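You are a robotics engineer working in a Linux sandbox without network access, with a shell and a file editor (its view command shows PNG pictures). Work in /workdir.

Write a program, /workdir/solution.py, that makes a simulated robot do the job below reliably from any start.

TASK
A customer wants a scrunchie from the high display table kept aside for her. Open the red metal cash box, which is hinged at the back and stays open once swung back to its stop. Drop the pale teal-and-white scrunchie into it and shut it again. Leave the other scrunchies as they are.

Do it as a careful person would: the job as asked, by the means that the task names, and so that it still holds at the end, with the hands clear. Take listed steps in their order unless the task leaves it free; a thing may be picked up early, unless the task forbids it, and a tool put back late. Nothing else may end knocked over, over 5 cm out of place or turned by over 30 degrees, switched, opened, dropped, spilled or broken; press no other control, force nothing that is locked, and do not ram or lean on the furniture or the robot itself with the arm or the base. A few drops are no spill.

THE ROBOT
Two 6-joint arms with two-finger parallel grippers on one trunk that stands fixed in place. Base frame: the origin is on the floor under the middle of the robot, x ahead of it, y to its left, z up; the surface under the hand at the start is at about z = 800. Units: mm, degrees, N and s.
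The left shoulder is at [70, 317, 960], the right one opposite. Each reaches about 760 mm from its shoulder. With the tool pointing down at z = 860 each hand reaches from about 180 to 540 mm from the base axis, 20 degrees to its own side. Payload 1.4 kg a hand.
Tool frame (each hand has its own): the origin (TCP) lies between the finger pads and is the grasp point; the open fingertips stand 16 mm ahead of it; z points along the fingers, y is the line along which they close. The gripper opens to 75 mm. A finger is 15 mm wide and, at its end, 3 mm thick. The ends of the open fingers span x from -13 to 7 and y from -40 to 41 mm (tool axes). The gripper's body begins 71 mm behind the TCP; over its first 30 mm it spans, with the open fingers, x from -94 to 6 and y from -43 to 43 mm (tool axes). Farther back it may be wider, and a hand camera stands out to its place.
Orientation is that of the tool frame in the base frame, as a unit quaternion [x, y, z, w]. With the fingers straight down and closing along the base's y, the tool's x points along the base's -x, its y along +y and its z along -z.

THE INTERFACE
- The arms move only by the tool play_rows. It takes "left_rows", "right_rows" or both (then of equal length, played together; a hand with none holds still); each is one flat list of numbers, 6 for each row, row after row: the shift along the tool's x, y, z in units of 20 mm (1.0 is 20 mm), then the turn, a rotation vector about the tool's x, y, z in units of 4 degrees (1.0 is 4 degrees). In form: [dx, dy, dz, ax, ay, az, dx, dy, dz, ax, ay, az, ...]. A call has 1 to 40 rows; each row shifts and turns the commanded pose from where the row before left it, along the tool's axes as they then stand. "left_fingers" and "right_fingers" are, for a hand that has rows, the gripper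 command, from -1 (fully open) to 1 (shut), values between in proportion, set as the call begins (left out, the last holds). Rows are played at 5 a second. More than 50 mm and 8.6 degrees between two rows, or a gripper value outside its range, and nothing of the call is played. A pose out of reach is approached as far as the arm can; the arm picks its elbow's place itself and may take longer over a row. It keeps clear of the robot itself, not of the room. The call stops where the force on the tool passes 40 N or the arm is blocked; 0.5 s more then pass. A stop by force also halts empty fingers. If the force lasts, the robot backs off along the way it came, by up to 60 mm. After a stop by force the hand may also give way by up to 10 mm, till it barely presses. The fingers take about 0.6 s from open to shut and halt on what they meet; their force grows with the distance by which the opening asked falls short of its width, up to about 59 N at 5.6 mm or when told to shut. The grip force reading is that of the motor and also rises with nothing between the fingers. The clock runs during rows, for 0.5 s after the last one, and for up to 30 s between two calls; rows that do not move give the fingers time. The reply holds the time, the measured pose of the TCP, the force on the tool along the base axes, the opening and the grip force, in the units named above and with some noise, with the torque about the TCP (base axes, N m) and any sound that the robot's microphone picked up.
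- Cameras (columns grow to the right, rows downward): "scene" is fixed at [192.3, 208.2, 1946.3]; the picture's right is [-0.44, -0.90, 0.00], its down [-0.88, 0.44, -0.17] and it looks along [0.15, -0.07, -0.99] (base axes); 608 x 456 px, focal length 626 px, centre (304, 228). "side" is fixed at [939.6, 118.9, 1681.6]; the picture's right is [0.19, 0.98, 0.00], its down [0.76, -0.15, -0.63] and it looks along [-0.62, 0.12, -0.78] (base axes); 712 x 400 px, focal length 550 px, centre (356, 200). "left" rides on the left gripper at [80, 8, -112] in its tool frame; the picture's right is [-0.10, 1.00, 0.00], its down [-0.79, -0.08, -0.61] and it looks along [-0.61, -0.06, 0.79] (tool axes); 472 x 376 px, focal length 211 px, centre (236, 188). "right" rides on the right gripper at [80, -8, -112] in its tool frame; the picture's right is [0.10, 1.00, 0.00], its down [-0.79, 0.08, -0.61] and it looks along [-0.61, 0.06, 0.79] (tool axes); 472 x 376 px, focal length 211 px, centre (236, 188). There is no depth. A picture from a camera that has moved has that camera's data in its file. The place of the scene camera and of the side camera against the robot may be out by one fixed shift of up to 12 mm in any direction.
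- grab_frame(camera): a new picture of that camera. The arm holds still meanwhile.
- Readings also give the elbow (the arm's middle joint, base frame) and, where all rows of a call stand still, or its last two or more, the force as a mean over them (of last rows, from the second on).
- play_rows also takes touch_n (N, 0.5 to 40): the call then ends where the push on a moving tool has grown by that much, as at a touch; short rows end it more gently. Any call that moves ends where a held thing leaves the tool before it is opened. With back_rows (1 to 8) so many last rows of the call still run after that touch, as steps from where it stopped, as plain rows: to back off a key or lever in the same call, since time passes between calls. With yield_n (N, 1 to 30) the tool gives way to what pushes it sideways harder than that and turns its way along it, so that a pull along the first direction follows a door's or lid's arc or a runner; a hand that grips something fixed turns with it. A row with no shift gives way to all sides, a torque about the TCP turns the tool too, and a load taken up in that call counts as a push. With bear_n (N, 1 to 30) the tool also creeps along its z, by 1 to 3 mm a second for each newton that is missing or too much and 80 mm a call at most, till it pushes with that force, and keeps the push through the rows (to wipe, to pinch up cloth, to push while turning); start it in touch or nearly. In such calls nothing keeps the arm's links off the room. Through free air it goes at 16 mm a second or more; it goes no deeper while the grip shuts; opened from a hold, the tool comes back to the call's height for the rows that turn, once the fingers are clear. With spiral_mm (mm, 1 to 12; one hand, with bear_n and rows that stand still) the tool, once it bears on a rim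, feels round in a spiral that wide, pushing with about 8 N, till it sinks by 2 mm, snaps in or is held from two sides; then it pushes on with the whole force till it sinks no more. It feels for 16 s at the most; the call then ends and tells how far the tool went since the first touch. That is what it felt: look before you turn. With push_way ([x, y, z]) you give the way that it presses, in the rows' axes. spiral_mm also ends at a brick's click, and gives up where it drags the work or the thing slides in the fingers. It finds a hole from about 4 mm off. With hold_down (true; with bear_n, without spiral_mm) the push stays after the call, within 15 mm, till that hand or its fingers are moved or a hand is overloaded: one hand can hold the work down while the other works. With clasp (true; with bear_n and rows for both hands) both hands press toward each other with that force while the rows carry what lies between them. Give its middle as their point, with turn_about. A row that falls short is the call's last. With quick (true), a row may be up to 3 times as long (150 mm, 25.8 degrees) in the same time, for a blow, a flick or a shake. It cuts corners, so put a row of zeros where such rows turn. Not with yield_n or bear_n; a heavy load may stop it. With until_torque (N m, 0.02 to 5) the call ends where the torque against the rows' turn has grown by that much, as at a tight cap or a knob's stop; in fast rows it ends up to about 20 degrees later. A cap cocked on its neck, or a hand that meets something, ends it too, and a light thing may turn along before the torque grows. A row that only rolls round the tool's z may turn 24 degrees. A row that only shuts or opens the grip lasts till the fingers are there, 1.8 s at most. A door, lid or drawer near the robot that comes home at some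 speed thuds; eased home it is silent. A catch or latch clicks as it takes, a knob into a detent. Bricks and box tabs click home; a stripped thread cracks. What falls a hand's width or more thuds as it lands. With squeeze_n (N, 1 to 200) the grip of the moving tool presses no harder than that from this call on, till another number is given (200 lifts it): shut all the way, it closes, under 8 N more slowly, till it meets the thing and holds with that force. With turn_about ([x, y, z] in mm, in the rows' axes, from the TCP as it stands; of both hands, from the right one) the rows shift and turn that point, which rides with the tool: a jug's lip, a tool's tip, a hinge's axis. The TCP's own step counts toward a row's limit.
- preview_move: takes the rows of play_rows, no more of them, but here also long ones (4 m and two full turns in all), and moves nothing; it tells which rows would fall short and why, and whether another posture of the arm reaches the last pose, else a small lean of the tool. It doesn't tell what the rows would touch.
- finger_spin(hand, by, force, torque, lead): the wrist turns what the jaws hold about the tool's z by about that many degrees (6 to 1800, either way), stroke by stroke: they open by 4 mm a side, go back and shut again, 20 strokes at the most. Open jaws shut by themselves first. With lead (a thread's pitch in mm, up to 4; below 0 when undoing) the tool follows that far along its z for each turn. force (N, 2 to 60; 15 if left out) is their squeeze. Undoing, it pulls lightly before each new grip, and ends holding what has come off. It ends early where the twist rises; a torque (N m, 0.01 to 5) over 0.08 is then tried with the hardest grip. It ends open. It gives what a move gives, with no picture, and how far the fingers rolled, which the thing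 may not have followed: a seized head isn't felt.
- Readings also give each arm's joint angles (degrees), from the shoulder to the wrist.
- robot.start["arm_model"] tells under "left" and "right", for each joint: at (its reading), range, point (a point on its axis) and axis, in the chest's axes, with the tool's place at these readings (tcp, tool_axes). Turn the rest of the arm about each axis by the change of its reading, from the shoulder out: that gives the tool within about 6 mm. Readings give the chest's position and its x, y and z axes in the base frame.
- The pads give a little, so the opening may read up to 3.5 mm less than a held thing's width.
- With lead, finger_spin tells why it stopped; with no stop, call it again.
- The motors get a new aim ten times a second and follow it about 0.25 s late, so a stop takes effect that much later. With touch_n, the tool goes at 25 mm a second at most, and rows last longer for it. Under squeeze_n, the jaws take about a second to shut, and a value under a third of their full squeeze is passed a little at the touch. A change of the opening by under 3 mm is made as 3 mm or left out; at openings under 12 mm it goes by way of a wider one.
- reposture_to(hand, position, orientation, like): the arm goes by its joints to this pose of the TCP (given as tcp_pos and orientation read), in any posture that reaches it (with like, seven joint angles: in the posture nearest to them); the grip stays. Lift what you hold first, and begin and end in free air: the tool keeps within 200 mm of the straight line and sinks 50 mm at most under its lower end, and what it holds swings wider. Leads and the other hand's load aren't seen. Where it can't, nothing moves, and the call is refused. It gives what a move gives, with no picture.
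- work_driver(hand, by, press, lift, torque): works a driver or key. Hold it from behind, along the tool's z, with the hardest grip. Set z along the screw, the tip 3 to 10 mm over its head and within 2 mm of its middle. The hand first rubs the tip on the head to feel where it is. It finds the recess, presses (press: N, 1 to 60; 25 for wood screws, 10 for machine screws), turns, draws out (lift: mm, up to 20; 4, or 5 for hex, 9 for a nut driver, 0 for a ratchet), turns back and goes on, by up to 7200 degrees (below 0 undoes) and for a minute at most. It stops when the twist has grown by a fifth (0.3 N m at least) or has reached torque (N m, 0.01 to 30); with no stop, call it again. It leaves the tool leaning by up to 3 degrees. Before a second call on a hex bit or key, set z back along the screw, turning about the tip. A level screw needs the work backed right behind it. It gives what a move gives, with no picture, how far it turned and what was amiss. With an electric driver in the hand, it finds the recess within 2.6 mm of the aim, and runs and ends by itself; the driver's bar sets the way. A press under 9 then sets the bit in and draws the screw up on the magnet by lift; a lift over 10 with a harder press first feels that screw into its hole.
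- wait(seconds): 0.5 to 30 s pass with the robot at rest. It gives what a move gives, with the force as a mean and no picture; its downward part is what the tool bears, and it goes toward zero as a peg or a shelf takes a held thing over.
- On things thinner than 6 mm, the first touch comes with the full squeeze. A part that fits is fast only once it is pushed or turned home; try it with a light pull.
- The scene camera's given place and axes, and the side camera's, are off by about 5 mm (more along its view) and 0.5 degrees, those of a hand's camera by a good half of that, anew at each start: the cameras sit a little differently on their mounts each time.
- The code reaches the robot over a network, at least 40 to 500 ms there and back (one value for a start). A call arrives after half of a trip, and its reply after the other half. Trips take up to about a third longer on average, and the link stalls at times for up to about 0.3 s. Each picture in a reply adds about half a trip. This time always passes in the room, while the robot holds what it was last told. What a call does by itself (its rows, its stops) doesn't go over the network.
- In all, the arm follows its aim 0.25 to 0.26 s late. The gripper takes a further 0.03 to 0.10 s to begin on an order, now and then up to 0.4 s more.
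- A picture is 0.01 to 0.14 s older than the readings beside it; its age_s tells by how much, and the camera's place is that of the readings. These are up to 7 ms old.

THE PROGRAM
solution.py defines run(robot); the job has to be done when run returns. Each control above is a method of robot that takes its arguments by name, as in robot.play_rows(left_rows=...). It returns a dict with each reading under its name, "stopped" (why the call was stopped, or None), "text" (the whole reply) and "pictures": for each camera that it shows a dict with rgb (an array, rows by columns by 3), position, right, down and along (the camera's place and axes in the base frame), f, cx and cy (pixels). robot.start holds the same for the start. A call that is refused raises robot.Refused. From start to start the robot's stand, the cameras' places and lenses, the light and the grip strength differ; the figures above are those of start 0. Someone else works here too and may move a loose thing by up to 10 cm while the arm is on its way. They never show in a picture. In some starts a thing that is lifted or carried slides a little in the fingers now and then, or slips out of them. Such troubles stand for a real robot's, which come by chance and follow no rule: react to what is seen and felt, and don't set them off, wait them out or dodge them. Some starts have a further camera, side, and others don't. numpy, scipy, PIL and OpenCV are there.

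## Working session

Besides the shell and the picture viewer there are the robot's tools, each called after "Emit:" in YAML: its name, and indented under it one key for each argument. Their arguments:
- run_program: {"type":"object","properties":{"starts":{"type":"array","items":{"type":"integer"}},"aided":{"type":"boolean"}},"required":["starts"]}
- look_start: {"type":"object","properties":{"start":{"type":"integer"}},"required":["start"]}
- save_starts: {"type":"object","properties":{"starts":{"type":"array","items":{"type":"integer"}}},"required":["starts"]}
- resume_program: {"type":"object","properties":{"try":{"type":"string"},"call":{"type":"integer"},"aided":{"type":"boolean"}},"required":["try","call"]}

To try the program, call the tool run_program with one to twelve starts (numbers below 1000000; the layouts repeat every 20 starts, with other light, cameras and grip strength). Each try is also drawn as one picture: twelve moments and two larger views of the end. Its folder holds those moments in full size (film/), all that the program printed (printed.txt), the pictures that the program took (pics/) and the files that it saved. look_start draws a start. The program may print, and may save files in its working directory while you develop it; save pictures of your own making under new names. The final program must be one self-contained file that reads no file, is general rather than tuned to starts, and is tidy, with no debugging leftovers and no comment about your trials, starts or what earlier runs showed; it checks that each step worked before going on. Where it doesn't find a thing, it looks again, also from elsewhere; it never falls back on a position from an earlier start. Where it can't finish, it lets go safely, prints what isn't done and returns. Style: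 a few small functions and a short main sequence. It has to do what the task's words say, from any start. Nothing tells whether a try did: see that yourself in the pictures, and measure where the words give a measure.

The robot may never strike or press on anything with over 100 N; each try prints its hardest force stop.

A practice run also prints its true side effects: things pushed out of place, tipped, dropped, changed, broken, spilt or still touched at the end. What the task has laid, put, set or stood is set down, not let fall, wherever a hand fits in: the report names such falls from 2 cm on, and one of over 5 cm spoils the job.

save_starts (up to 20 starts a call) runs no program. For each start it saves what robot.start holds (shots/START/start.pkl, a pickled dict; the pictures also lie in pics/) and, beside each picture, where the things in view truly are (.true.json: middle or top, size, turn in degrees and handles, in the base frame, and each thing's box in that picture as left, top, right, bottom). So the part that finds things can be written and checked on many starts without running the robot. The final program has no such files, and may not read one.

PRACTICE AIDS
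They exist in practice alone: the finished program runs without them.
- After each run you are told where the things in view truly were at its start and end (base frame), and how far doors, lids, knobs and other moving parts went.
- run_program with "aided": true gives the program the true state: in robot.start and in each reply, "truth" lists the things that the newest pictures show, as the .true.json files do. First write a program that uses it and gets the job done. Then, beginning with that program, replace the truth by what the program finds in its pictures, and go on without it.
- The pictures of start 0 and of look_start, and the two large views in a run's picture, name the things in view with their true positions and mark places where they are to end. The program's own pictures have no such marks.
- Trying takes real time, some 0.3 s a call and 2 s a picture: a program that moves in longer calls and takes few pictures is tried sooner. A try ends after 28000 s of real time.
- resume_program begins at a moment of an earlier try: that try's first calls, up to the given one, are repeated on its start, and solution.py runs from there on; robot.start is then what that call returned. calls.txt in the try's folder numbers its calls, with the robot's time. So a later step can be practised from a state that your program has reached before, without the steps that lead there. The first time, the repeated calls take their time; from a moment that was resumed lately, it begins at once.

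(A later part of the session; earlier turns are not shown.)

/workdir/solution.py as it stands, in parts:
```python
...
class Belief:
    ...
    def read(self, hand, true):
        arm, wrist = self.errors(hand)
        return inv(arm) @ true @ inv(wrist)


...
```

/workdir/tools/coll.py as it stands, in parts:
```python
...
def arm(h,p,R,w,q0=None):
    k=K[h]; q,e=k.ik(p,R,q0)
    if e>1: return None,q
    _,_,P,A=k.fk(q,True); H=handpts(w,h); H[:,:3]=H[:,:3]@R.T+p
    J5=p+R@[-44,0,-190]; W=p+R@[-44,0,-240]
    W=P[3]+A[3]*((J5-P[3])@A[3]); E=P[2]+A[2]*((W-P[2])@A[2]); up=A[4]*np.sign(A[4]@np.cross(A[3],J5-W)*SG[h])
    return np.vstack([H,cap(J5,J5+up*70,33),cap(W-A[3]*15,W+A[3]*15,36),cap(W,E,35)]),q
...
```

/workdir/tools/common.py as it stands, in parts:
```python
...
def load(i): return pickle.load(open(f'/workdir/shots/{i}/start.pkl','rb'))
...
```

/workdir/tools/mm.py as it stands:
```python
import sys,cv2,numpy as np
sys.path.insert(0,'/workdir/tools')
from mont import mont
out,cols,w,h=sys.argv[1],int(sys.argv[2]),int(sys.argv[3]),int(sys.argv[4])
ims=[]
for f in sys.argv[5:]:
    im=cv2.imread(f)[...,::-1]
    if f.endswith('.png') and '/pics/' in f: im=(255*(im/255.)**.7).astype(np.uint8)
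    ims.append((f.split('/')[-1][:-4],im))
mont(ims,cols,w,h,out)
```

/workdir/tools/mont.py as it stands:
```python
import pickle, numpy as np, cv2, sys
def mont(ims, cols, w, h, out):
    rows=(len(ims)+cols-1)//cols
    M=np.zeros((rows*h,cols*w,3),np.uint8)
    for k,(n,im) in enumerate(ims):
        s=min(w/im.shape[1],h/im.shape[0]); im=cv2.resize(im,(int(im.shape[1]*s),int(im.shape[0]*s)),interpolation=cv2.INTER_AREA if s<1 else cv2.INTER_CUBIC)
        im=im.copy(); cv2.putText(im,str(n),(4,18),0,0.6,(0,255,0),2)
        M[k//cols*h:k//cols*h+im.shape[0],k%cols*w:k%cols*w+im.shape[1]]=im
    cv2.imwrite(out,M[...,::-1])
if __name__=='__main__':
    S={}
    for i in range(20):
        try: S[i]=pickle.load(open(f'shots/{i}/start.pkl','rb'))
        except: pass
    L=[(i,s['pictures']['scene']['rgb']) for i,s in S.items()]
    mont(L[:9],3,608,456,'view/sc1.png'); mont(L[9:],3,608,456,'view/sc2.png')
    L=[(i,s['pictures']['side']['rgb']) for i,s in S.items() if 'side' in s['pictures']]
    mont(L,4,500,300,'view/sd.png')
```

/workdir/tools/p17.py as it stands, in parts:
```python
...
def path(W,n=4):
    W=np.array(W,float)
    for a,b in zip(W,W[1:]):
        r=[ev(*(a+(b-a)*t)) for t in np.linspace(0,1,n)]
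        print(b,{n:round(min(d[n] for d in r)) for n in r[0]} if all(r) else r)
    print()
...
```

```bash
cd /workdir; R=runs/027_start1; python3 tools/mm.py view/m.png 3 500 400 $R/fit005.jpg $R/fit006.jpg $R/fit008.jpg $R/pics/031_left.png $R/pics/033_left.png $R/pics/034_right.png
```

```text
(no output)
```

View /workdir/view/m.png

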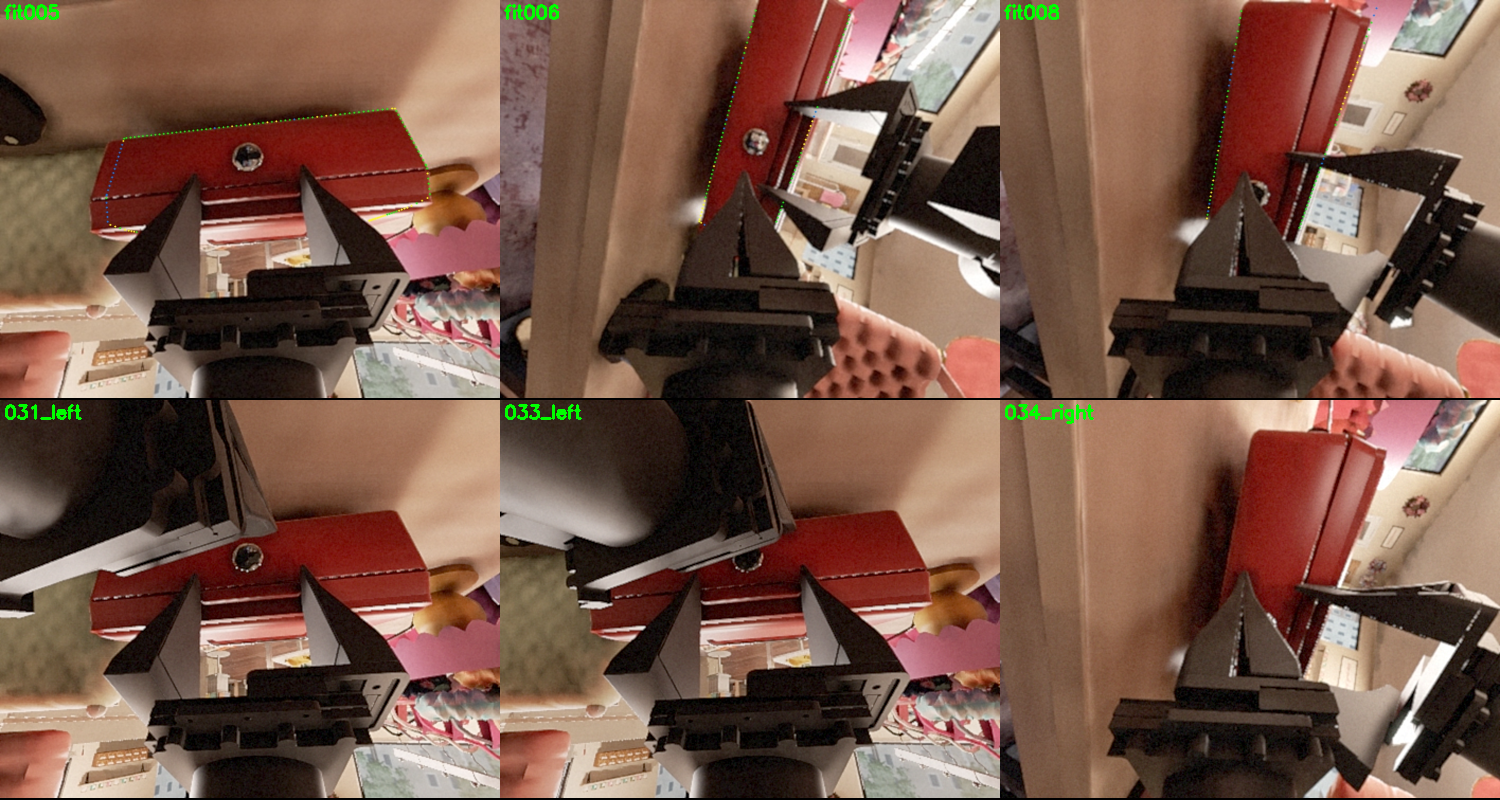

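```bash
cd /workdir; cat tools/replay.py | head -50; sed -n 28,33p runs/027_start1/calls.txt | cut -c1-400; python3 - <<'E'
import pickle
L=pickle.load(open('/workdir/runs/027_start1/log.pkl','rb'))
print(L[31]['text'][-420:])
E
```

```text
import pickle,os,sys,copy,numpy as np,cv2
def replay(run,src=None):
    """re-runs a try's program on its logged replies; gives the module and (label,belief,left,right,last views) at each view"""
    d='/workdir/runs/'+run; L=pickle.load(open(d+'/log.pkl','rb')); os.makedirs('/tmp/rp',exist_ok=True); os.chdir('/tmp/rp')
    m={}; exec(open(src or d+'/solution.py').read(),m); it=iter(L[1:]); got=[]
    class Fake:
        start=L[0]; Refused=KeyError
        def __getattr__(s,n): return lambda **k: next(it)
    view=m['Rig'].view
    def v(s,c):
        r=view(s,c); got.append((r,s.belief.copy(),copy.copy(s.left),copy.copy(s.right))); return r
    m['Rig'].view=v
    try: m['run'](Fake())
    except StopIteration: pass
    os.chdir('/workdir'); return m,got
def wire(m,view,belief,parts,k=3,gamma=.55):
    im=cv2.resize(view.rgb,None,fx=k,fy=k,interpolation=cv2.INTER_CUBIC).clip(0,255); im=(255*(im/255.)**gamma).astype(np.uint8)[...,::-1].copy()
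    for (solid,fr),col in parts:
        for (a,b),(f,g) in zip(solid.ends,solid.faces):
            if solid.planes[f,:3]@solid.planes[g,:3]>.999: continue
            u=(view.pixels(belief,fr,[a,b])+.5)*k-.5
            cv2.line(im,tuple(np.int32(u[0]*8)),tuple(np.int32(u[1]*8)),col,1,cv2.LINE_AA,3)
    return im[::-1,::-1]
28 47.9 s grab_frame
29 50.1 s play_rows
30 51.5 s play_rows
31 52.9 s play_rows
32 54.1 s play_rows
33 55.8 s play_rows
4.5, 125.2, 105.7]
right_elbow: [158.7, -91.0, 1118.1]
left joints allow a turn about the tool's z of: [60.0, -10.0]
right joints allow a turn about the tool's z of: [10.0, -40.0]
chest position: [0.1, -0.1, 960.1]
chest axes: [[1.0, 0.0, -0.0001], [0.0, 1.0, 0.0], [0.0001, 0.0, 1.0]]
stops so far: 1
stopped in row 5 (left hand): the arm was blocked (arm near the other arm); the commanded pose is now the measured one
```

```bash
cd /workdir; cat > tools/guard.py <<'E'
import sys,pickle,os,copy,numpy as np
sys.path.insert(0,'/workdir/tools')
from coll import *
run=sys.argv[1]; d='/workdir/runs/'+run; L=pickle.load(open(d+'/log.pkl','rb')); os.makedirs('/tmp/rp',exist_ok=True); os.chdir('/tmp/rp')
m={}; exec(open(d+'/solution.py').read(),m); it=iter(enumerate(L[1:],1)); rec=[]; rigs=[]
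init=m['Rig'].__init__
def i2(s,r): init(s,r); rigs.append(s)
m['Rig'].__init__=i2
class Fake:
    start=L[0]; Refused=KeyError
    def __getattr__(s,n):
        def f(**k):
            i,r=next(it); g=rigs[0]; rec.append((i,n,g.left.aim,g.right.aim,r)); return r
        return f
try: m['run'](Fake())
except StopIteration: pass
def pts(h,M,r):
    q0=np.array(r[h+'_joint angles'])[[0,1,3,4,5,6]]; return arm(h,M[:3,3],M[:3,:3],r[h+'_width'],q0)[0]
def meas(h,r):
    M=np.eye(4); M[:3,3]=r[h+'_tcp_pos']; M[:3,:3]=Rot.from_quat(r[h+'_orientation']).as_matrix(); return M
def near(A,B,MA,MB):
    D=np.linalg.norm(A[:,None,:3]-B[None,:,:3],axis=2)-A[:,None,3]-B[None,:,3]; a,b=np.unravel_index(D.argmin(),D.shape)
    return f"{D.min():.0f} {(A[a,:3]-MA[:3,3])@MA[:3,:3]}{(B[b,:3]-MB[:3,3])@MB[:3,:3]}"
for i,n,la,ra,r in rec:
    if n=='play_rows' and int(sys.argv[2])<=i<=int(sys.argv[3]):
        lm,rm=meas('left',r),meas('right',r); LA,RA,LM,RM=pts('left',la,r),pts('right',ra,r),pts('left',lm,r),pts('right',rm,r)
        print(i,'cc',near(LA,RA,la,ra),'cm',near(LA,RM,la,rm),'mc',near(LM,RA,lm,ra).split()[0],'mm',near(LM,RM,lm,rm).split()[0],'dl',(la-lm)[:3,3]@Rb,'dr',(ra-rm)[:3,3]@Rb,r['stopped'] and 'STOP')
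E
python3 tools/guard.py 027_start1 20 33;  python3 tools/guard.py 026_start6 28 36; python3 tools/guard.py 024_start1 24 34
```

```text
21 cc 33 [  5.  -36.9  14. ][-32.   5. -15.] cm 30 [  5.  -36.9  14. ][-32.   5. -15.] mc 17 mm 14 dl [10.2 -1.7 12.5] dr [ 0.9 -0.1 -5. ] None
23 cc 26 [  86.    8. -120.][ -22.4   66.6 -190. ] cm 29 [  86.    8. -120.][ -22.    66.5 -190. ] mc 18 mm 17 dl [10.2 -1.8 12.5] dr [ 0.9  0.8 -3.7] None
26 cc 14 [  86.    8. -120.][ -24.4   67.2 -190. ] cm 12 [  86.    8. -120.][ -23.9   67.1 -190. ] mc 3 mm 9 dl [10.  -1.9 12.4] dr [ 12.4 -10.2  -3.9] None
29 cc 3 [  5.  -36.9  14. ][-20.  39. -64.] cm 10 [  5.  -36.9  14. ][-31.  39. -64.] mc 5 mm 11 dl [-5.9 -0.2 11.3] dr [ 13.4 -14.2  -0.5] None
30 cc 5 [  5.  -36.9  14. ][ -7.6  35.  -79. ] cm 2 [  5.  -36.9  14. ][-25.5  39.  -64. ] mc 2 mm 10 dl [-13.9   1.2  11.2] dr [ 16.5 -18.8  -5.7] None
31 cc 15 [  5.  -62.9 -68. ][ -25.4   67.5 -190. ] cm 1 [  5.  -36.9  14. ][-24.4  35.  -79. ] mc 7 mm 10 dl [-25.3   2.7  14.6] dr [ 25.  -33.7 -15.7] STOP
32 cc 14 [  5.  -36.9  14. ][-31.  39. -64.] cm 14 [  5.  -36.9  14. ][-31.  39. -64.] mc 10 mm 10 dl [ 0.9 -0.3  8.3] dr [0.  0.1 0.1] None
33 cc 30 [  86.    8. -120.][ -23.    66.8 -190. ] cm 29 [  86.    8. -120.][ -23.4   66.9 -190. ] mc 29 mm 28 dl [ 1.3 -0.3  8.3] dr [-3.9  4.8  8.9] None
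30 cc 37 [  5.  -39.8 -15. ][-58.5  39.  -64. ] cm 15 [  5.  -47.8 -36. ][-42.  39. -64.] mc 46 mm 22 dl [  3.1 -15.5  11.9] dr [ -2.4 -22.4 -35.5] None
31 cc 42 [  5.  -36.8  14. ][-58.5  39.  -64. ] cm 15 [-12.7 -47.8 -36. ][-58.5  39.  -64. ] mc 57 mm 23 dl [ -1.4 -18.9  12.6] dr [ -2.4 -32.3 -44.7] None
32 cc 46 [  5.  -36.8  14. ][-64.  39. -64.] cm 15 [  5.  -39.8 -15. ][-36.5  39.  -64. ] mc 67 mm 24 dl [ -6.2 -22.   13.7] dr [ -2.9 -43.  -54.2] None
33 cc 52 [ -4.  -36.8  14. ][-75.  39. -64.] cm 12 [ -1.2 -39.8 -15. ][-42.  39. -64.] mc 75 mm 24 dl [-11.3 -25.5  14.6] dr [ -3.6 -55.1 -64.1] None
34 cc 58 [-28.2 -62.9 -68. ][-104.8   34.8 -190. ] cm 10 [  5.  -36.9   0. ][-31.  39. -64.] mc 81 mm 25 dl [-15.8 -28.8  14.9] dr [ -4.6 -67.  -73.3] None
35 cc 59 [-28.2 -62.9 -68. ][-105.1   34.2 -190. ] cm 7 [-10.3 -36.9  -0. ][-42.  39. -64.] mc 81 mm 28 dl [-19.5 -31.9  14.5] dr [ -6.1 -78.6 -81.8] None
36 cc 79 [-31. -39. -64.][-105.4   33.5 -190. ] cm 31 [ 5. -2. 14.][ -3.5  39.  -64. ] mc 93 mm 50 dl [-19.2 -22.3   5.5] dr [-23.8 -90.9 -98.9] STOP
24 cc 22 [-32.  -39.9 -15. ][-86.  39. -64.] cm -3 [-30.4 -36.9 -36. ][-86.  39. -64.] mc 27 mm -4 dl [ -1.3 -21.4  23.2] dr [ 24.5 -31.9 -23.8] None
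25 cc 25 [-32.  -39.9 -15. ][-86.  35. -79.] cm -8 [-24.5 -47.9 -36. ][-74.8  35.  -79. ] mc 35 mm -4 dl [ -4.4 -27.8  23.9] dr [ 27.8 -39.5 -28.6] None
26 cc 32 [-55.8 -62.9 -68. ][-112.8   12.8 -190. ] cm -6 [-36.3 -36.9 -36. ][-86.  35. -79.] mc 44 mm -4 dl [ -7.5 -34.6  24.6] dr [ 31.1 -46.6 -34.1] None
27 cc 29 [-61.4 -62.9 -68. ][-112.9   12.1 -190. ] cm -4 [-36.3 -36.9 -36. ][-86.  35. -79.] mc 54 mm -4 dl [-11.1 -41.7  24.8] dr [ 34.7 -54.7 -39.9] None
28 cc 29 [-61.4 -62.9 -68. ][-113.1   11.3 -190. ] cm -8 [-13.5 -36.9 -15. ][-58.  35. -79.] mc 64 mm -4 dl [-14.2 -48.9  24.6] dr [ 38.3 -62.8 -45.7] None
29 cc 2 [-33.5 -55.9 -53. ][-86.  39. -64.] cm -3 [-33.5 -55.9 -53. ][-86.  39. -64.] mc -1 mm -1 dl [ 1.6 -2.1 14.1] dr [ 6.1 -5.6 -3.4] None
30 cc 346 [-102.9  -37.8 -190. ][-86.  39. -64.] cm 346 [-102.9  -37.8 -190. ][-86.  39. -64.] mc 348 mm 348 dl [ 3.7 -1.6 14. ] dr [ 0.5 -0.2  2.2] None
32 cc 395 [-110.4  -22.3 -190. ][-86.  39. -64.] cm 395 [-110.4  -22.3 -190. ][-86.  39. -64.] mc 395 mm 394 dl [  5.8 -11.8   3. ] dr [ 0.4 -0.3  2.1] None
33 cc 395 [-108.7  -26.7 -190. ][-86.  39. -64.] cm 394 [-108.7  -26.7 -190. ][-86.  39. -64.] mc 396 mm 395 dl [-0.3 -1.7 -0.1] dr [ 0.4 -0.3  2. ] None
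34 cc 395 [-108.7  -26.7 -190. ][-86.  39. -64.] cm 394 [-108.7  -26.7 -190. ][-86.  39. -64.] mc 396 mm 395 dl [-0.2 -1.3  0.1] dr [ 0.3 -0.2  2. ] None
```

```bash
cd /workdir; ls; ls tools src runs | head -100; cat src/a_see.py
```

```text
body.py
head.py
lib0.py
mk.sh
mkx.sh
pics
runs
shots
solution.py
src
start0
tools
view
runs:
002_start12
003_start4
004_start12
006_start12
007_start12
008_start12
009_start12
010_start0
010_start1
010_start2
010_start3
010_start4
010_start5
011_start12
012_start0
013_start12
014_start12
015_start12
016_start12
017_start0
018_start12
019_start0
020_start12
021_start2
022_start3
023_start3
024_start1
024_start4
024_start5
024_start6
025_start1
025_start5
025_start6
026_start1
026_start6
027_start1

src:
a_see.py
b_move.py
c_job.py
c_job_v1.py
c_job_v2.py
c_job_v3.py
x_exp.py
z_dev.py

tools:
an.py
ba.py
cap.py
coll.py
common.py
dv.py
fing.py
g.py
guard.py
jo.py
jo2.py
kin.py
mm.py
mom.py
mont.py
o.sh
p10.py
p11.py
p12.py
p13.py
p14.py
p15.py
p16.py
p17.py
p18.py
p19.py
p2.py
p20.py
p3.py
p4.py
p5.py
p6.py
p7.py
p8.py
p9.py
pathchk.py
pm.py
reach.py
replay.py
shape.py
shape2.py
steps.py
stiff.py
stiff2.py
sum.py
t1.py
t2.py
t3.py
t4.py
t5.py
"""Open the red cash box, put the teal scrunchie into it and shut it again.

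Lengths are in mm, angles in degrees and poses are 4 x 4 matrices. The box's own frame has its
origin under its middle, x toward the hinge, y to the left and z up.
"""
import copy

import cv2
import numpy as np
from numpy.linalg import inv, norm
from scipy.spatial import ConvexHull
from scipy.spatial.transform import Rotation


# ---------------------------------------------------------------- geometry

def pose(shift=(0, 0, 0), turn=(0, 0, 0)):
    matrix = np.eye(4)
    matrix[:3, :3] = cv2.Rodrigues(np.radians(np.array(turn, float)))[0]
    matrix[:3, 3] = shift
    return matrix


def apply(matrix, points):
    return np.asarray(points, float) @ matrix[:3, :3].T + matrix[:3, 3]


def turn_about(point, turn):
    return pose(point, turn) @ pose(np.negative(point))


def turn_of(matrix):
    return Rotation.from_matrix(matrix[:3, :3]).as_rotvec(degrees=True)


def hand_pose(place, heading, pitch, roll=0, point=(0, 0, 0)):
    """The pose that puts a point of the tool at a place, pointing `pitch` below the horizon."""
    return (pose(place, (0, 0, heading)) @ pose(turn=(0, 90 + pitch, 0))
            @ pose(turn=(0, 0, roll)) @ pose(-np.array(point)))


class Solid:
    """A convex shape, given by its corners."""

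    def __init__(self, corners):
        hull = ConvexHull(corners)
        self.planes = hull.equations
        pairs = [(f, g, np.delete(hull.simplices[f], k)) for f, others in enumerate(hull.neighbors)
                 for k, g in enumerate(others) if f < g]
        self.faces = np.array([(f, g) for f, g, _ in pairs])
        self.ends = hull.points[[ends for _, _, ends in pairs]]

    def hit(self, eye, rays):
        """Which of the rays from the eye meet the shape."""
        slope = rays @ self.planes[:, :3].T + 1e-12
        reach = -(self.planes @ np.append(eye, 1)) / slope
        return np.where(slope < 0, reach, 0).max(-1) < np.where(slope > 0, reach, np.inf).min(-1)

    def outline(self, eye, step):
        """Points on the outline as seen from the eye, each with the way out of the shape."""
        facing = (self.planes @ np.append(eye, 1) > 0)[self.faces]
        points, outs = [], []
        for edge in np.flatnonzero(facing[:, 0] != facing[:, 1]):
            a, b = self.ends[edge]
            count = int(norm(b - a) / step + 0.7)
            out = np.cross(a - eye, b - a)
            out *= np.sign(out @ self.planes[self.faces[edge], :3].sum(0)) / norm(out)
            points += [a + (b - a) * (k + 0.5) / count for k in range(count)]
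            outs += [out] * count
        return np.reshape(points, (-1, 3)), np.reshape(outs, (-1, 3))


def shell(*levels):
    """A shape from level rectangles with cut corners: (height, half depth, half width, cut)."""
    return Solid([(sx * (depth - cx), sy * (width - cy), z) for z, depth, width, cut in levels
                  for sx in (-1, 1) for sy in (-1, 1) for cx, cy in ((cut, 0), (0, cut))])


def fingers(opening):
    """Tip and root of both fingers, in the tool frame."""
    waist = [(-26.5, 0, -14.5), (8, 0, -14.5), (8, 6.3, -14.5)]
    tip = [(-1.7, 0, 15.6), (-9.7, 0, 9.3), (-20.9, 0, -5.8), (8, 0, 15), (8, 0.9, 14.5), (8, 3.7, 0)]
    root = [(-41.2, 0, -37.5), (-51, 0, -53.2), (8, 0, -53.2), (8, 22.5, -53.2)]
    return [Solid((np.array(waist + piece) + (0, opening / 2, 0)) * (1, side, 1))
            for side in (1, -1) for piece in (tip, root)]


BODY = shell((0, 75.7, 115.8, 1.3), (53, 83.2, 125, 5.4))
LID = shell((53, 83.2, 125, 5.4), (76, 81.8, 122.9, 6), (81.4, 73.4, 110.4, 4))
LIP = Solid([(x, y, z) for x in (-89, -82) for y in (-35, 35) for z in (57, 65)])
HINGE = np.array([84.5, 0, 54])
HEEL = np.array([75.7, 0, 0])
LID_STOP = 105
SCRUNCHIE = Solid([(r * np.cos(a), r * np.sin(a), z) for a in np.arange(20) * np.pi / 10
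                   for r, z in ((34, -14), (44, -5), (44, 5), (34, 14))])
PALM = Solid([(x, y, z) for x in (-94, 16) for y in (-62, 62) for z in (-100, -53)])
CAMERA = Solid([(x, y, z) for x in (-80, 105) for y in (-34, 34) for z in (-170, -95)])
TABLE = 800


# ---------------------------------------------------------------- what is known

class Belief:
    """Best values and joint spread of where the things are and how far the robot's data are off."""

    SPREAD = {"box": (300, 300, 4, 40), "lid": (1,), "tilt": (0.05,),
              "scrunchie": (300, 300, 100), "ruffle": (2,),
              "scene": (8, 8, 10, 0.5, 0.5, 0.5), "side": (8, 8, 10, 0.5, 0.5, 0.5),
              **{hand + part: spread for hand in ("left", "right") for part, spread in (
                  ("", (3, 3, 3, 0.3, 0.3, 0.3)), (" arm", (4, 4, 4, 1.2, 1.2, 1.2)),
                  (" wrist", (3, 3, 3, 2.5, 2.5, 2.5)))}}

    def __init__(self):
        ends = np.cumsum([len(spread) for spread in self.SPREAD.values()])
        self.index = {name: np.arange(end - len(spread), end)
                      for (name, spread), end in zip(self.SPREAD.items(), ends)}
        self.values = np.zeros(ends[-1])
        self.cov = np.diag(np.concatenate(list(self.SPREAD.values())) ** 2.0)

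    def __getitem__(self, name):
        return self.values[self.index[name]]

    def __setitem__(self, name, value):
        self.values[self.index[name]] = value

    def copy(self):
        twin = copy.copy(self)
        twin.values, twin.cov = self.values.copy(), self.cov.copy()
        return twin

    def loosen(self, name, spread):
        self.cov[self.index[name], self.index[name]] += np.square(spread)

    def reset(self, name, value, spread):
        self[name] = value
        self.cov[self.index[name], :] = self.cov[:, self.index[name]] = 0
        self.loosen(name, spread)

    def fitted(self, prior, misfit, names, scale):
        """Robust Gauss-Newton steps from here that weigh `misfit` (pixels) against the prior."""
        result, firmness = self.copy(), inv(prior.cov)
        for _ in range(3):
            error = misfit(result)
            slopes = np.zeros((len(error), len(self.values)))
            for i in np.concatenate([self.index[name] for name in names]):
                result.values[i] += 0.01
                slopes[:, i] = (misfit(result) - error) / 0.01
                result.values[i] -= 0.01
            weights = min(1, 40 / len(error)) / (scale ** 2 + error ** 2)
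            result.cov = inv(firmness + slopes.T * weights @ slopes)
            result.values -= result.cov @ (slopes.T @ (weights * error)
                                           + firmness @ (result.values - prior.values))
        return result

    def spot(self):
        x, y, z, heading = self["box"]
        return pose((x, y, TABLE + z), (0, 0, heading))

    def box(self):
        return self.spot() @ turn_about(HEEL, (0, self["tilt"][0], 0))

    def lid(self, angle=None):
        angle = self["lid"][0] if angle is None else angle
        return self.box() @ turn_about(HINGE, (0, angle, 0))

    def scrunchie(self):
        return pose(self["scrunchie"]) @ np.diag([1 + self["ruffle"][0] / 100] * 3 + [1])

    def errors(self, hand):
        """The two poses between which a read tool pose is put to give the true one."""
        arm, wrist, middle = self[hand + " arm"], self[hand + " wrist"], np.array([380, 200, 900])
        return pose(middle + arm[:3], arm[3:]) @ pose(-middle), pose(wrist[:3], wrist[3:])

    def true(self, hand, read):
        arm, wrist = self.errors(hand)
        return arm @ read @ wrist

    def read(self, hand, true):
        arm, wrist = self.errors(hand)
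        return inv(arm) @ true @ inv(wrist)


# ---------------------------------------------------------------- seeing

def redness(rgb):
    r, g, b = np.moveaxis(np.log(rgb + 12), -1, 0)
    return np.clip((r - g - abs(g - b) - 0.1) / 0.5, 0, 1)


def tealness(rgb):
    r, g, b = np.moveaxis(np.log(rgb + 25), -1, 0)
    return np.clip((g - r) / 0.1, 0, 1) * np.clip((g - b + 0.07) / 0.06, 0, 1) * (rgb[..., 1] > 45)


def paleness(rgb):
    r, g, b = np.moveaxis(np.log(rgb + 25), -1, 0)
    return np.clip((np.minimum(g, b) - r + 0.42) / 0.35, 0, 1) * np.clip((rgb[..., 1] - 30) / 40, 0, 1)


def darkness(rgb):
    return np.clip(5 - np.log(rgb.max(-1) + 25), 0, 1)


def camera_pose(picture):
    matrix = pose(picture["position"])
    axes = np.transpose([picture[axis] for axis in ("right", "down", "along")])
    matrix[:3, :3] = Rotation.from_matrix(axes).as_matrix()
    return matrix


class View:
    """A picture, and how things would show in it for a given belief."""

    def __init__(self, name, picture, arm=None, other=None):
        self.name, self.rgb = name, picture["rgb"].astype(np.float32)
        self.focal, self.centre = picture["f"], np.array([picture["cx"], picture["cy"]]) - 0.5
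        self.read, self.arm = camera_pose(picture), arm
        self.unknowns, self.gripper = [name], []
        if arm:
            self.unknowns += [name + " arm", name + " wrist"]
            self.gripper = [(solid, self.tool) for solid in fingers(arm.width) + [PALM]]
        if other:
            self.gripper += [(solid, lambda belief: belief.true(other.side, other.read))
                             for solid in fingers(other.width) + [PALM, CAMERA]]

    def tool(self, belief):
        return belief.true(self.name, self.read @ inv(self.arm.mount))

    def camera(self, belief):
        given = self.tool(belief) @ self.arm.mount if self.arm else self.read
        return given @ pose(belief[self.name][:3], belief[self.name][3:])

    def pixels(self, belief, frame, points):
        seen = apply(inv(self.camera(belief)) @ frame(belief), points)
        return self.centre + self.focal * seen[:, :2] / np.maximum(seen[:, 2:], 1)

    def shade(self, belief, frame, points, colour):
        """How much of a colour shows at these points, from 0 to 1."""
        at = self.pixels(belief, frame, points).astype(np.float32)
        return colour(cv2.remap(self.rgb, at[None], None, cv2.INTER_LINEAR)).mean()

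    def covered(self, belief, parts, pixels):
        rays = np.insert((pixels - self.centre) / self.focal, 2, 1, axis=-1)
        hit = np.zeros(pixels.shape[:-1], bool)
        for solid, frame in parts:
            eye = inv(frame(belief)) @ self.camera(belief)
            hit |= solid.hit(eye[:3, 3], rays @ eye[:3, :3].T)
        return hit

    def outline(self, belief, parts, blockers):
        """For each part, the points of the common outline that are in plain view, with normals."""
        found = []
        for part in parts:
            solid, frame = part
            eye = (inv(frame(belief)) @ self.camera(belief))[:3, 3]
            points, outs = solid.outline(eye, max(2, 3 * norm(eye) / self.focal))
            at = self.pixels(belief, frame, points)
            normals = self.pixels(belief, frame, points + outs * 0.1) - at
            normals /= norm(normals, axis=1)[:, None] + 1e-9
            keep = np.all((at > 5) & (at < np.array(self.rgb.shape[1::-1]) - 6), axis=1)
            others = [other for other in parts if other is not part] + blockers
            for margin, hiders in ((3, others), (0.3, others), (-3, blockers)):
                keep &= ~self.covered(belief, hiders, at + margin * normals)
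            found.append((frame, points[keep], normals[keep]))
        return found

    def edges(self, colour, at, normals, reach):
        """Where the colour ends along each normal, in pixels from `at`; NaN where it does not."""
        steps = np.arange(-reach - 3, reach + 3.1, 0.5)
        grid = (at[:, None] + steps[:, None] * normals[:, None]).astype(np.float32)
        line = cv2.remap(self.rgb, grid, None, cv2.INTER_LINEAR, borderMode=cv2.BORDER_REPLICATE)
        shade = colour(line)
        drop = (shade[:, :-12] + shade[:, 2:-10] - shade[:, 10:-2] - shade[:, 12:]) / 2
        best = drop.argmax(1)
        window = line[np.arange(len(at))[:, None], best[:, None] + np.arange(13)]
        inside, outside = window[:, :3].mean(1)[:, None], window[:, 10:].mean(1)[:, None]
        share = (((window[:, 2:11] - outside) * (inside - outside)).sum(2)
                 / (((inside - outside) ** 2).sum(2) + 1e-6))
        offset = steps[best + 2] - 0.25 + np.clip(share, 0, 1).sum(1) / 2
        return np.where(drop.max(1) > 0.3, offset, np.nan)

    def search(self, belief, parts, colour, reach):
        """Slides the parts' shadow over the picture; gives the best score (0 to 1) and shift."""
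        cell = 4
        shade = cv2.resize(colour(self.rgb), None, fx=1 / cell, fy=1 / cell,
                           interpolation=cv2.INTER_AREA) * 2 - 1
        grid = np.moveaxis(np.indices(shade.shape)[::-1], 0, -1) * cell + (cell - 1) / 2
        shade[self.covered(belief, self.gripper, grid)] = 0
        shadow = self.covered(belief, parts, grid).astype(np.float32)
        border = cv2.dilate(shadow, np.ones((5, 5))) - shadow
        if not shadow.any() or not border.any():
            return 0, np.zeros(2)
        pad = int(reach / cell)
        scores = cv2.matchTemplate(np.pad(shade, pad),
                                   shadow / shadow.sum() - border / border.sum(), cv2.TM_CCORR)
        _, score, _, where = cv2.minMaxLoc(scores)
        return score / 2, (np.array(where) - pad) * cell

    def fit(self, prior, parts, colour, names, shift=(0, 0), reaches=(12, 7, 4, 3), grain=0.6):
        """Lays the parts' outline on the colour's edges; gives the belief and the share that fits."""
        blockers = [part for part in self.gripper if part not in parts]
        belief, share = prior, 0
        for reach in reaches:
            outline = self.outline(belief, parts, blockers)
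            normals = np.concatenate([n for _, _, n in outline])

            def place(guess):
                return np.concatenate([self.pixels(guess, frame, p) for frame, p, _ in outline])

            if len(normals) < 12:
                return prior, 0
            at = place(belief) + shift
            offsets = self.edges(colour, at, normals, reach)
            good = np.isfinite(offsets)
            if good.sum() < 10:
                return prior, 0

            def misfit(guess):
                return (((place(guess) - at) * normals).sum(1) - offsets)[good]

            if np.any(shift):
                belief = belief.fitted(prior, lambda guess: (place(guess) - at).ravel(),
                                       names + self.unknowns, 5)
            belief = belief.fitted(prior, misfit, names + self.unknowns, max(grain, reach / 5))
            share, shift = np.sum(abs(misfit(belief)) < 2.5 * grain) / len(good), (0, 0)
        return belief, share


BOX_PARTS = [(BODY, Belief.box), (LID, Belief.lid), (LIP, Belief.lid)]
SCRUNCHIE_PARTS = [(SCRUNCHIE, Belief.scrunchie)]
```

```bash
cd /workdir; cat src/b_move.py; cat src/z_dev.py src/x_exp.py; cat mk.sh mkx.sh
```

```text
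# ---------------------------------------------------------------- moving

class Unfinished(Exception):
    """A step that could not be done."""


class Arm:
    STIFFNESS = (80, 80, 80, 80, 10, 10, 10)  # of each joint, in N m per radian

    def __init__(self, side, start):
        self.side, self.model, self.chest = side, start["arm_model"][side], pose(start["chest position"])
        self.note(start)
        self.aim = self.home = self.read
        self.mount = inv(self.read) @ camera_pose(start["pictures"][side])

    def note(self, reply):
        self.read = pose(reply[self.side + "_tcp_pos"])
        self.read[:3, :3] = Rotation.from_quat(reply[self.side + "_orientation"]).as_matrix()
        self.width, self.force = reply[self.side + "_width"], np.array(reply[self.side + "_ft_force"])
        self.angles = np.array(reply[self.side + "_joint angles"])

    def strain(self, force, torque=(0, 0, 0)):
        """What to put before the command so that the soft joints exert this force and torque."""
        chain, strain = self.chest, np.eye(4)
        for point, axis, turn, stiffness in zip(self.model["point"], self.model["axis"],
                                                self.angles - self.model["at"], self.STIFFNESS):
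            at, along = apply(chain, point), chain[:3, :3] @ axis
            load = along @ (np.cross(self.read[:3, 3] - at, force) / 1000 + torque)
            strain = strain @ turn_about(at, along * np.degrees(load / stiffness))
            chain = chain @ turn_about(point, np.multiply(axis, turn))
        return strain


def rows_between(start, goal, count):
    """Rows for a straight line with an even turn."""
    step, turn = (goal - start)[:3, 3] / count, turn_of(inv(start) @ goal) / count
    return [np.append(step @ (start @ pose(turn=turn * k))[:3, :3] / 20, turn / 4)
            for k in range(count)]


def shifted(matrix, shift):
    return pose(shift) @ matrix


def jaws(opening):
    return 1 - opening / 37.5


class Rig:
    """The robot together with the belief about it and its surroundings."""

    def __init__(self, robot):
        self.robot, self.belief, self.clicked = robot, Belief(), False
        self.left, self.right = Arm("left", robot.start), Arm("right", robot.start)
        self.fixed = [name for name in ("scene", "side") if name in robot.start["pictures"]]

    def where(self, arm):
        return self.belief.true(arm.side, arm.read)

    def view(self, camera):
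        """A new picture; a hand's camera is first checked against the fingers that it sees."""
        arm = {"left": self.left, "right": self.right}.get(camera)
        picture = self.robot.grab_frame(camera=camera)["pictures"][camera]
        view = View(camera, picture, arm, None if arm is self.left else self.left)
        if arm and arm.width > 40:
            belief, share = view.fit(self.belief, view.gripper[:4], darkness, [], reaches=(10, 6, 3, 3))
            if share > 0.45:
                self.belief = belief
        if arm:
            self.belief.loosen(camera + " wrist", (0.8, 0.8, 0.8, 0.3, 0.3, 0.3))
        return view

    def play(self, paths, step=30, turn=6, still=0, **options):
        """Takes each arm through its list of poses (as read); tells whether all rows were played."""
        rows = {arm: [] for arm in paths}
        for goals in zip(*paths.values()):
            count = 1 + int(max(max(norm((goal - arm.aim)[:3, 3]) / step,
                                    norm(turn_of(inv(arm.aim) @ goal)) / turn)
                                for arm, goal in zip(paths, goals)))
            for arm, goal in zip(paths, goals):
                rows[arm] += rows_between(arm.aim, goal, count)
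                arm.aim = goal
        flat = {arm.side + "_rows": np.ravel(rows[arm]).tolist() + [0.0] * 6 * still for arm in paths}
        for first in range(0, len(next(iter(flat.values()))), 240):
            self.reply = self.robot.play_rows(
                **{name: numbers[first:first + 240] for name, numbers in flat.items()}, **options)
            for arm in (self.left, self.right):
                arm.note(self.reply)
            self.clicked |= "click" in self.reply["text"]
            if self.reply["stopped"] or "out of reach" in self.reply["text"]:
                for arm in paths:
                    arm.aim = arm.read
                return False
        return True

    def move(self, arm, *goals, **options):
        return self.play({arm: [self.belief.read(arm.side, goal) for goal in goals]}, **options)

    def grip(self, arm, opening, **options):
        options[arm.side + "_fingers"] = jaws(opening)
        self.play({arm: [arm.aim]}, still=5, **options)

    def relax(self, *arms):
        self.play({arm: [arm.read] for arm in arms}, step=8)

    def steepest(self, arm, path, pitches):
        """The first of the pitches at which the arm reaches all the poses of `path(pitch)`."""
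        for pitch in pitches:
            goals = [arm.aim] + [self.belief.read(arm.side, goal) for goal in path(pitch)]
            rows = [rows_between(a, b, 1) for a, b in zip(goals, goals[1:])]
            reply = self.robot.preview_move(**{arm.side + "_rows": np.ravel(rows).tolist()})
            if "fall short" not in reply["text"]:
                break
        return pitch


# ---- development hooks
import pickle
np.set_printoptions(precision=1, suppress=True, linewidth=200)
LOG = []; OUT = []; FITS = []; TRUTH = {}
def SAY(*a): OUT.append(' '.join(f'{x:.1f}' if isinstance(x, float) else str(x) for x in a))
def NOTE(what, view, fitted, parts, colour, score, shift, share):
    im = cv2.resize(view.rgb, None, fx=2, fy=2, interpolation=cv2.INTER_CUBIC).clip(0, 255); im = (255 * (im / 255.) ** .7).astype(np.uint8)
    for fr, p, n in view.outline(fitted, parts, view.gripper):
        if not len(p): continue
        at = view.pixels(fitted, fr, p); off = view.edges(colour, at, n, 3)
        for u, o in zip(at, off): cv2.circle(im, tuple(np.int32(((u + .5) * 2 - .5) * 8)), 10, (0, 255, 0) if abs(o) < 1.5 else (255, 255, 0) if np.isfinite(o) else (0, 128, 255), -1, cv2.LINE_AA, 3)
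    k = len(FITS); FITS.append(k); cv2.imwrite(f'fit{k:03d}.jpg', im[..., ::-1])
    t = TRUTH.get('cash box'); e = ''
    if what == 'box':
        e = f"tilt {fitted['tilt'][0]:.1f} lid {fitted['lid'][0]:.1f}"
        if t: e += f"/{TRUTH.get('cash box lid', {}).get('now')} err {fitted['box'] - [*t['centre'][:2], 0, t['yaw'] + 90]}"
    else: e = str(fitted['ruffle']) + (f" err {fitted['scrunchie'] - TRUTH['c0'] * [1, 1, 0] - [40, 230.5, 971]}" if 'c0' in TRUTH else '')
    SAY(f'  fit{k} {what[:3]} {view.name} {score:.2f} {np.array(shift)} sh {share:.2f}', e)
def SHOW(rig, text):
    R = rig.belief.box()[:3, :3]; r = rig.reply; t = TRUTH.get('cash box'); o = ''
    for a in (rig.left, rig.right):
        if a is rig.left or text[:4] in ('stem', 'pull'):
            o += f" {a.side[0]} {apply(inv(rig.belief.box()) @ rig.where(a), TIP)} F{np.array(r.get(a.side + '_mean force', r[a.side + '_ft_force'])) @ R} w{a.width}"
            if text[:4] in ('stem', 'pull'):
                z = (inv(rig.belief.box()) @ rig.where(a))[:3, 2]; o += f" M{np.round(np.array(r[a.side + '_moment']) @ R * 10).astype(int)} h{np.degrees(np.arctan2(z[1], z[0])):.0f}p{-np.degrees(np.arcsin(z[2])):.0f}"
    if t: o += f" box {(np.array(t['centre']) - TRUTH['c0']) @ R} {t['yaw'] + 79} {t['tilt']} lid {TRUTH.get('cash box lid', {}).get('now')}"
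    SAY(text, o)
class Spy:
    def __init__(s, robot): s.r = robot; s.start = robot.start; s.Refused = robot.Refused; s.keep(robot.start)
    def keep(s, r):
        LOG.append(r)
        for t in r.get('truth', []):
            TRUTH[t['name']] = t
            if t['name'] == 'cash box': TRUTH.setdefault('c0', np.array(t['centre']))
        if r is not s.start:
            for x in r['text'].split('\n'):
                if not x.startswith(('time', 'left_', 'right_', 'chest', 'left joints', 'right joints', 'every row', 'stops so far')) and 'taken' not in r: SAY('  !', len(LOG) - 1, x.replace('out of reach, approached as far as the arm can', 'OOR')[:100])
    def __getattr__(s, name):
        def call(**kw):
            r = getattr(s.r, name)(**kw); s.keep(r); return r
        return call
plain_run = run
def run(robot):
    try: plain_run(Spy(robot))
    finally:
        open('out.txt', 'w').write('\n'.join(OUT) + '\n'); pickle.dump(LOG, open('log.pkl', 'wb'))


def run(robot):
    rig = Rig(robot)
    rig.belief["box"], rig.belief["scrunchie"] = (400, 150, 0, 0), (400, 300, 930)
    survey_box(rig)
    rig.view("right")
    rig.move(rig.left, ASIDE)
    find_box(rig)
    if pinch_lip(rig) and free_catch(rig):
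        follow_lid(rig)
        SHOW(rig, 'end')
cd /workdir/src; cat a_see.py b_move.py c_job.py z_dev.py > ../solution.py; python3 -c "import ast;ast.parse(open('../solution.py').read())"
cd /workdir/src; cat a_see.py b_move.py c_job.py x_exp.py z_dev.py > ../solution.py; python3 -c "import ast;ast.parse(open('../solution.py').read())"
```

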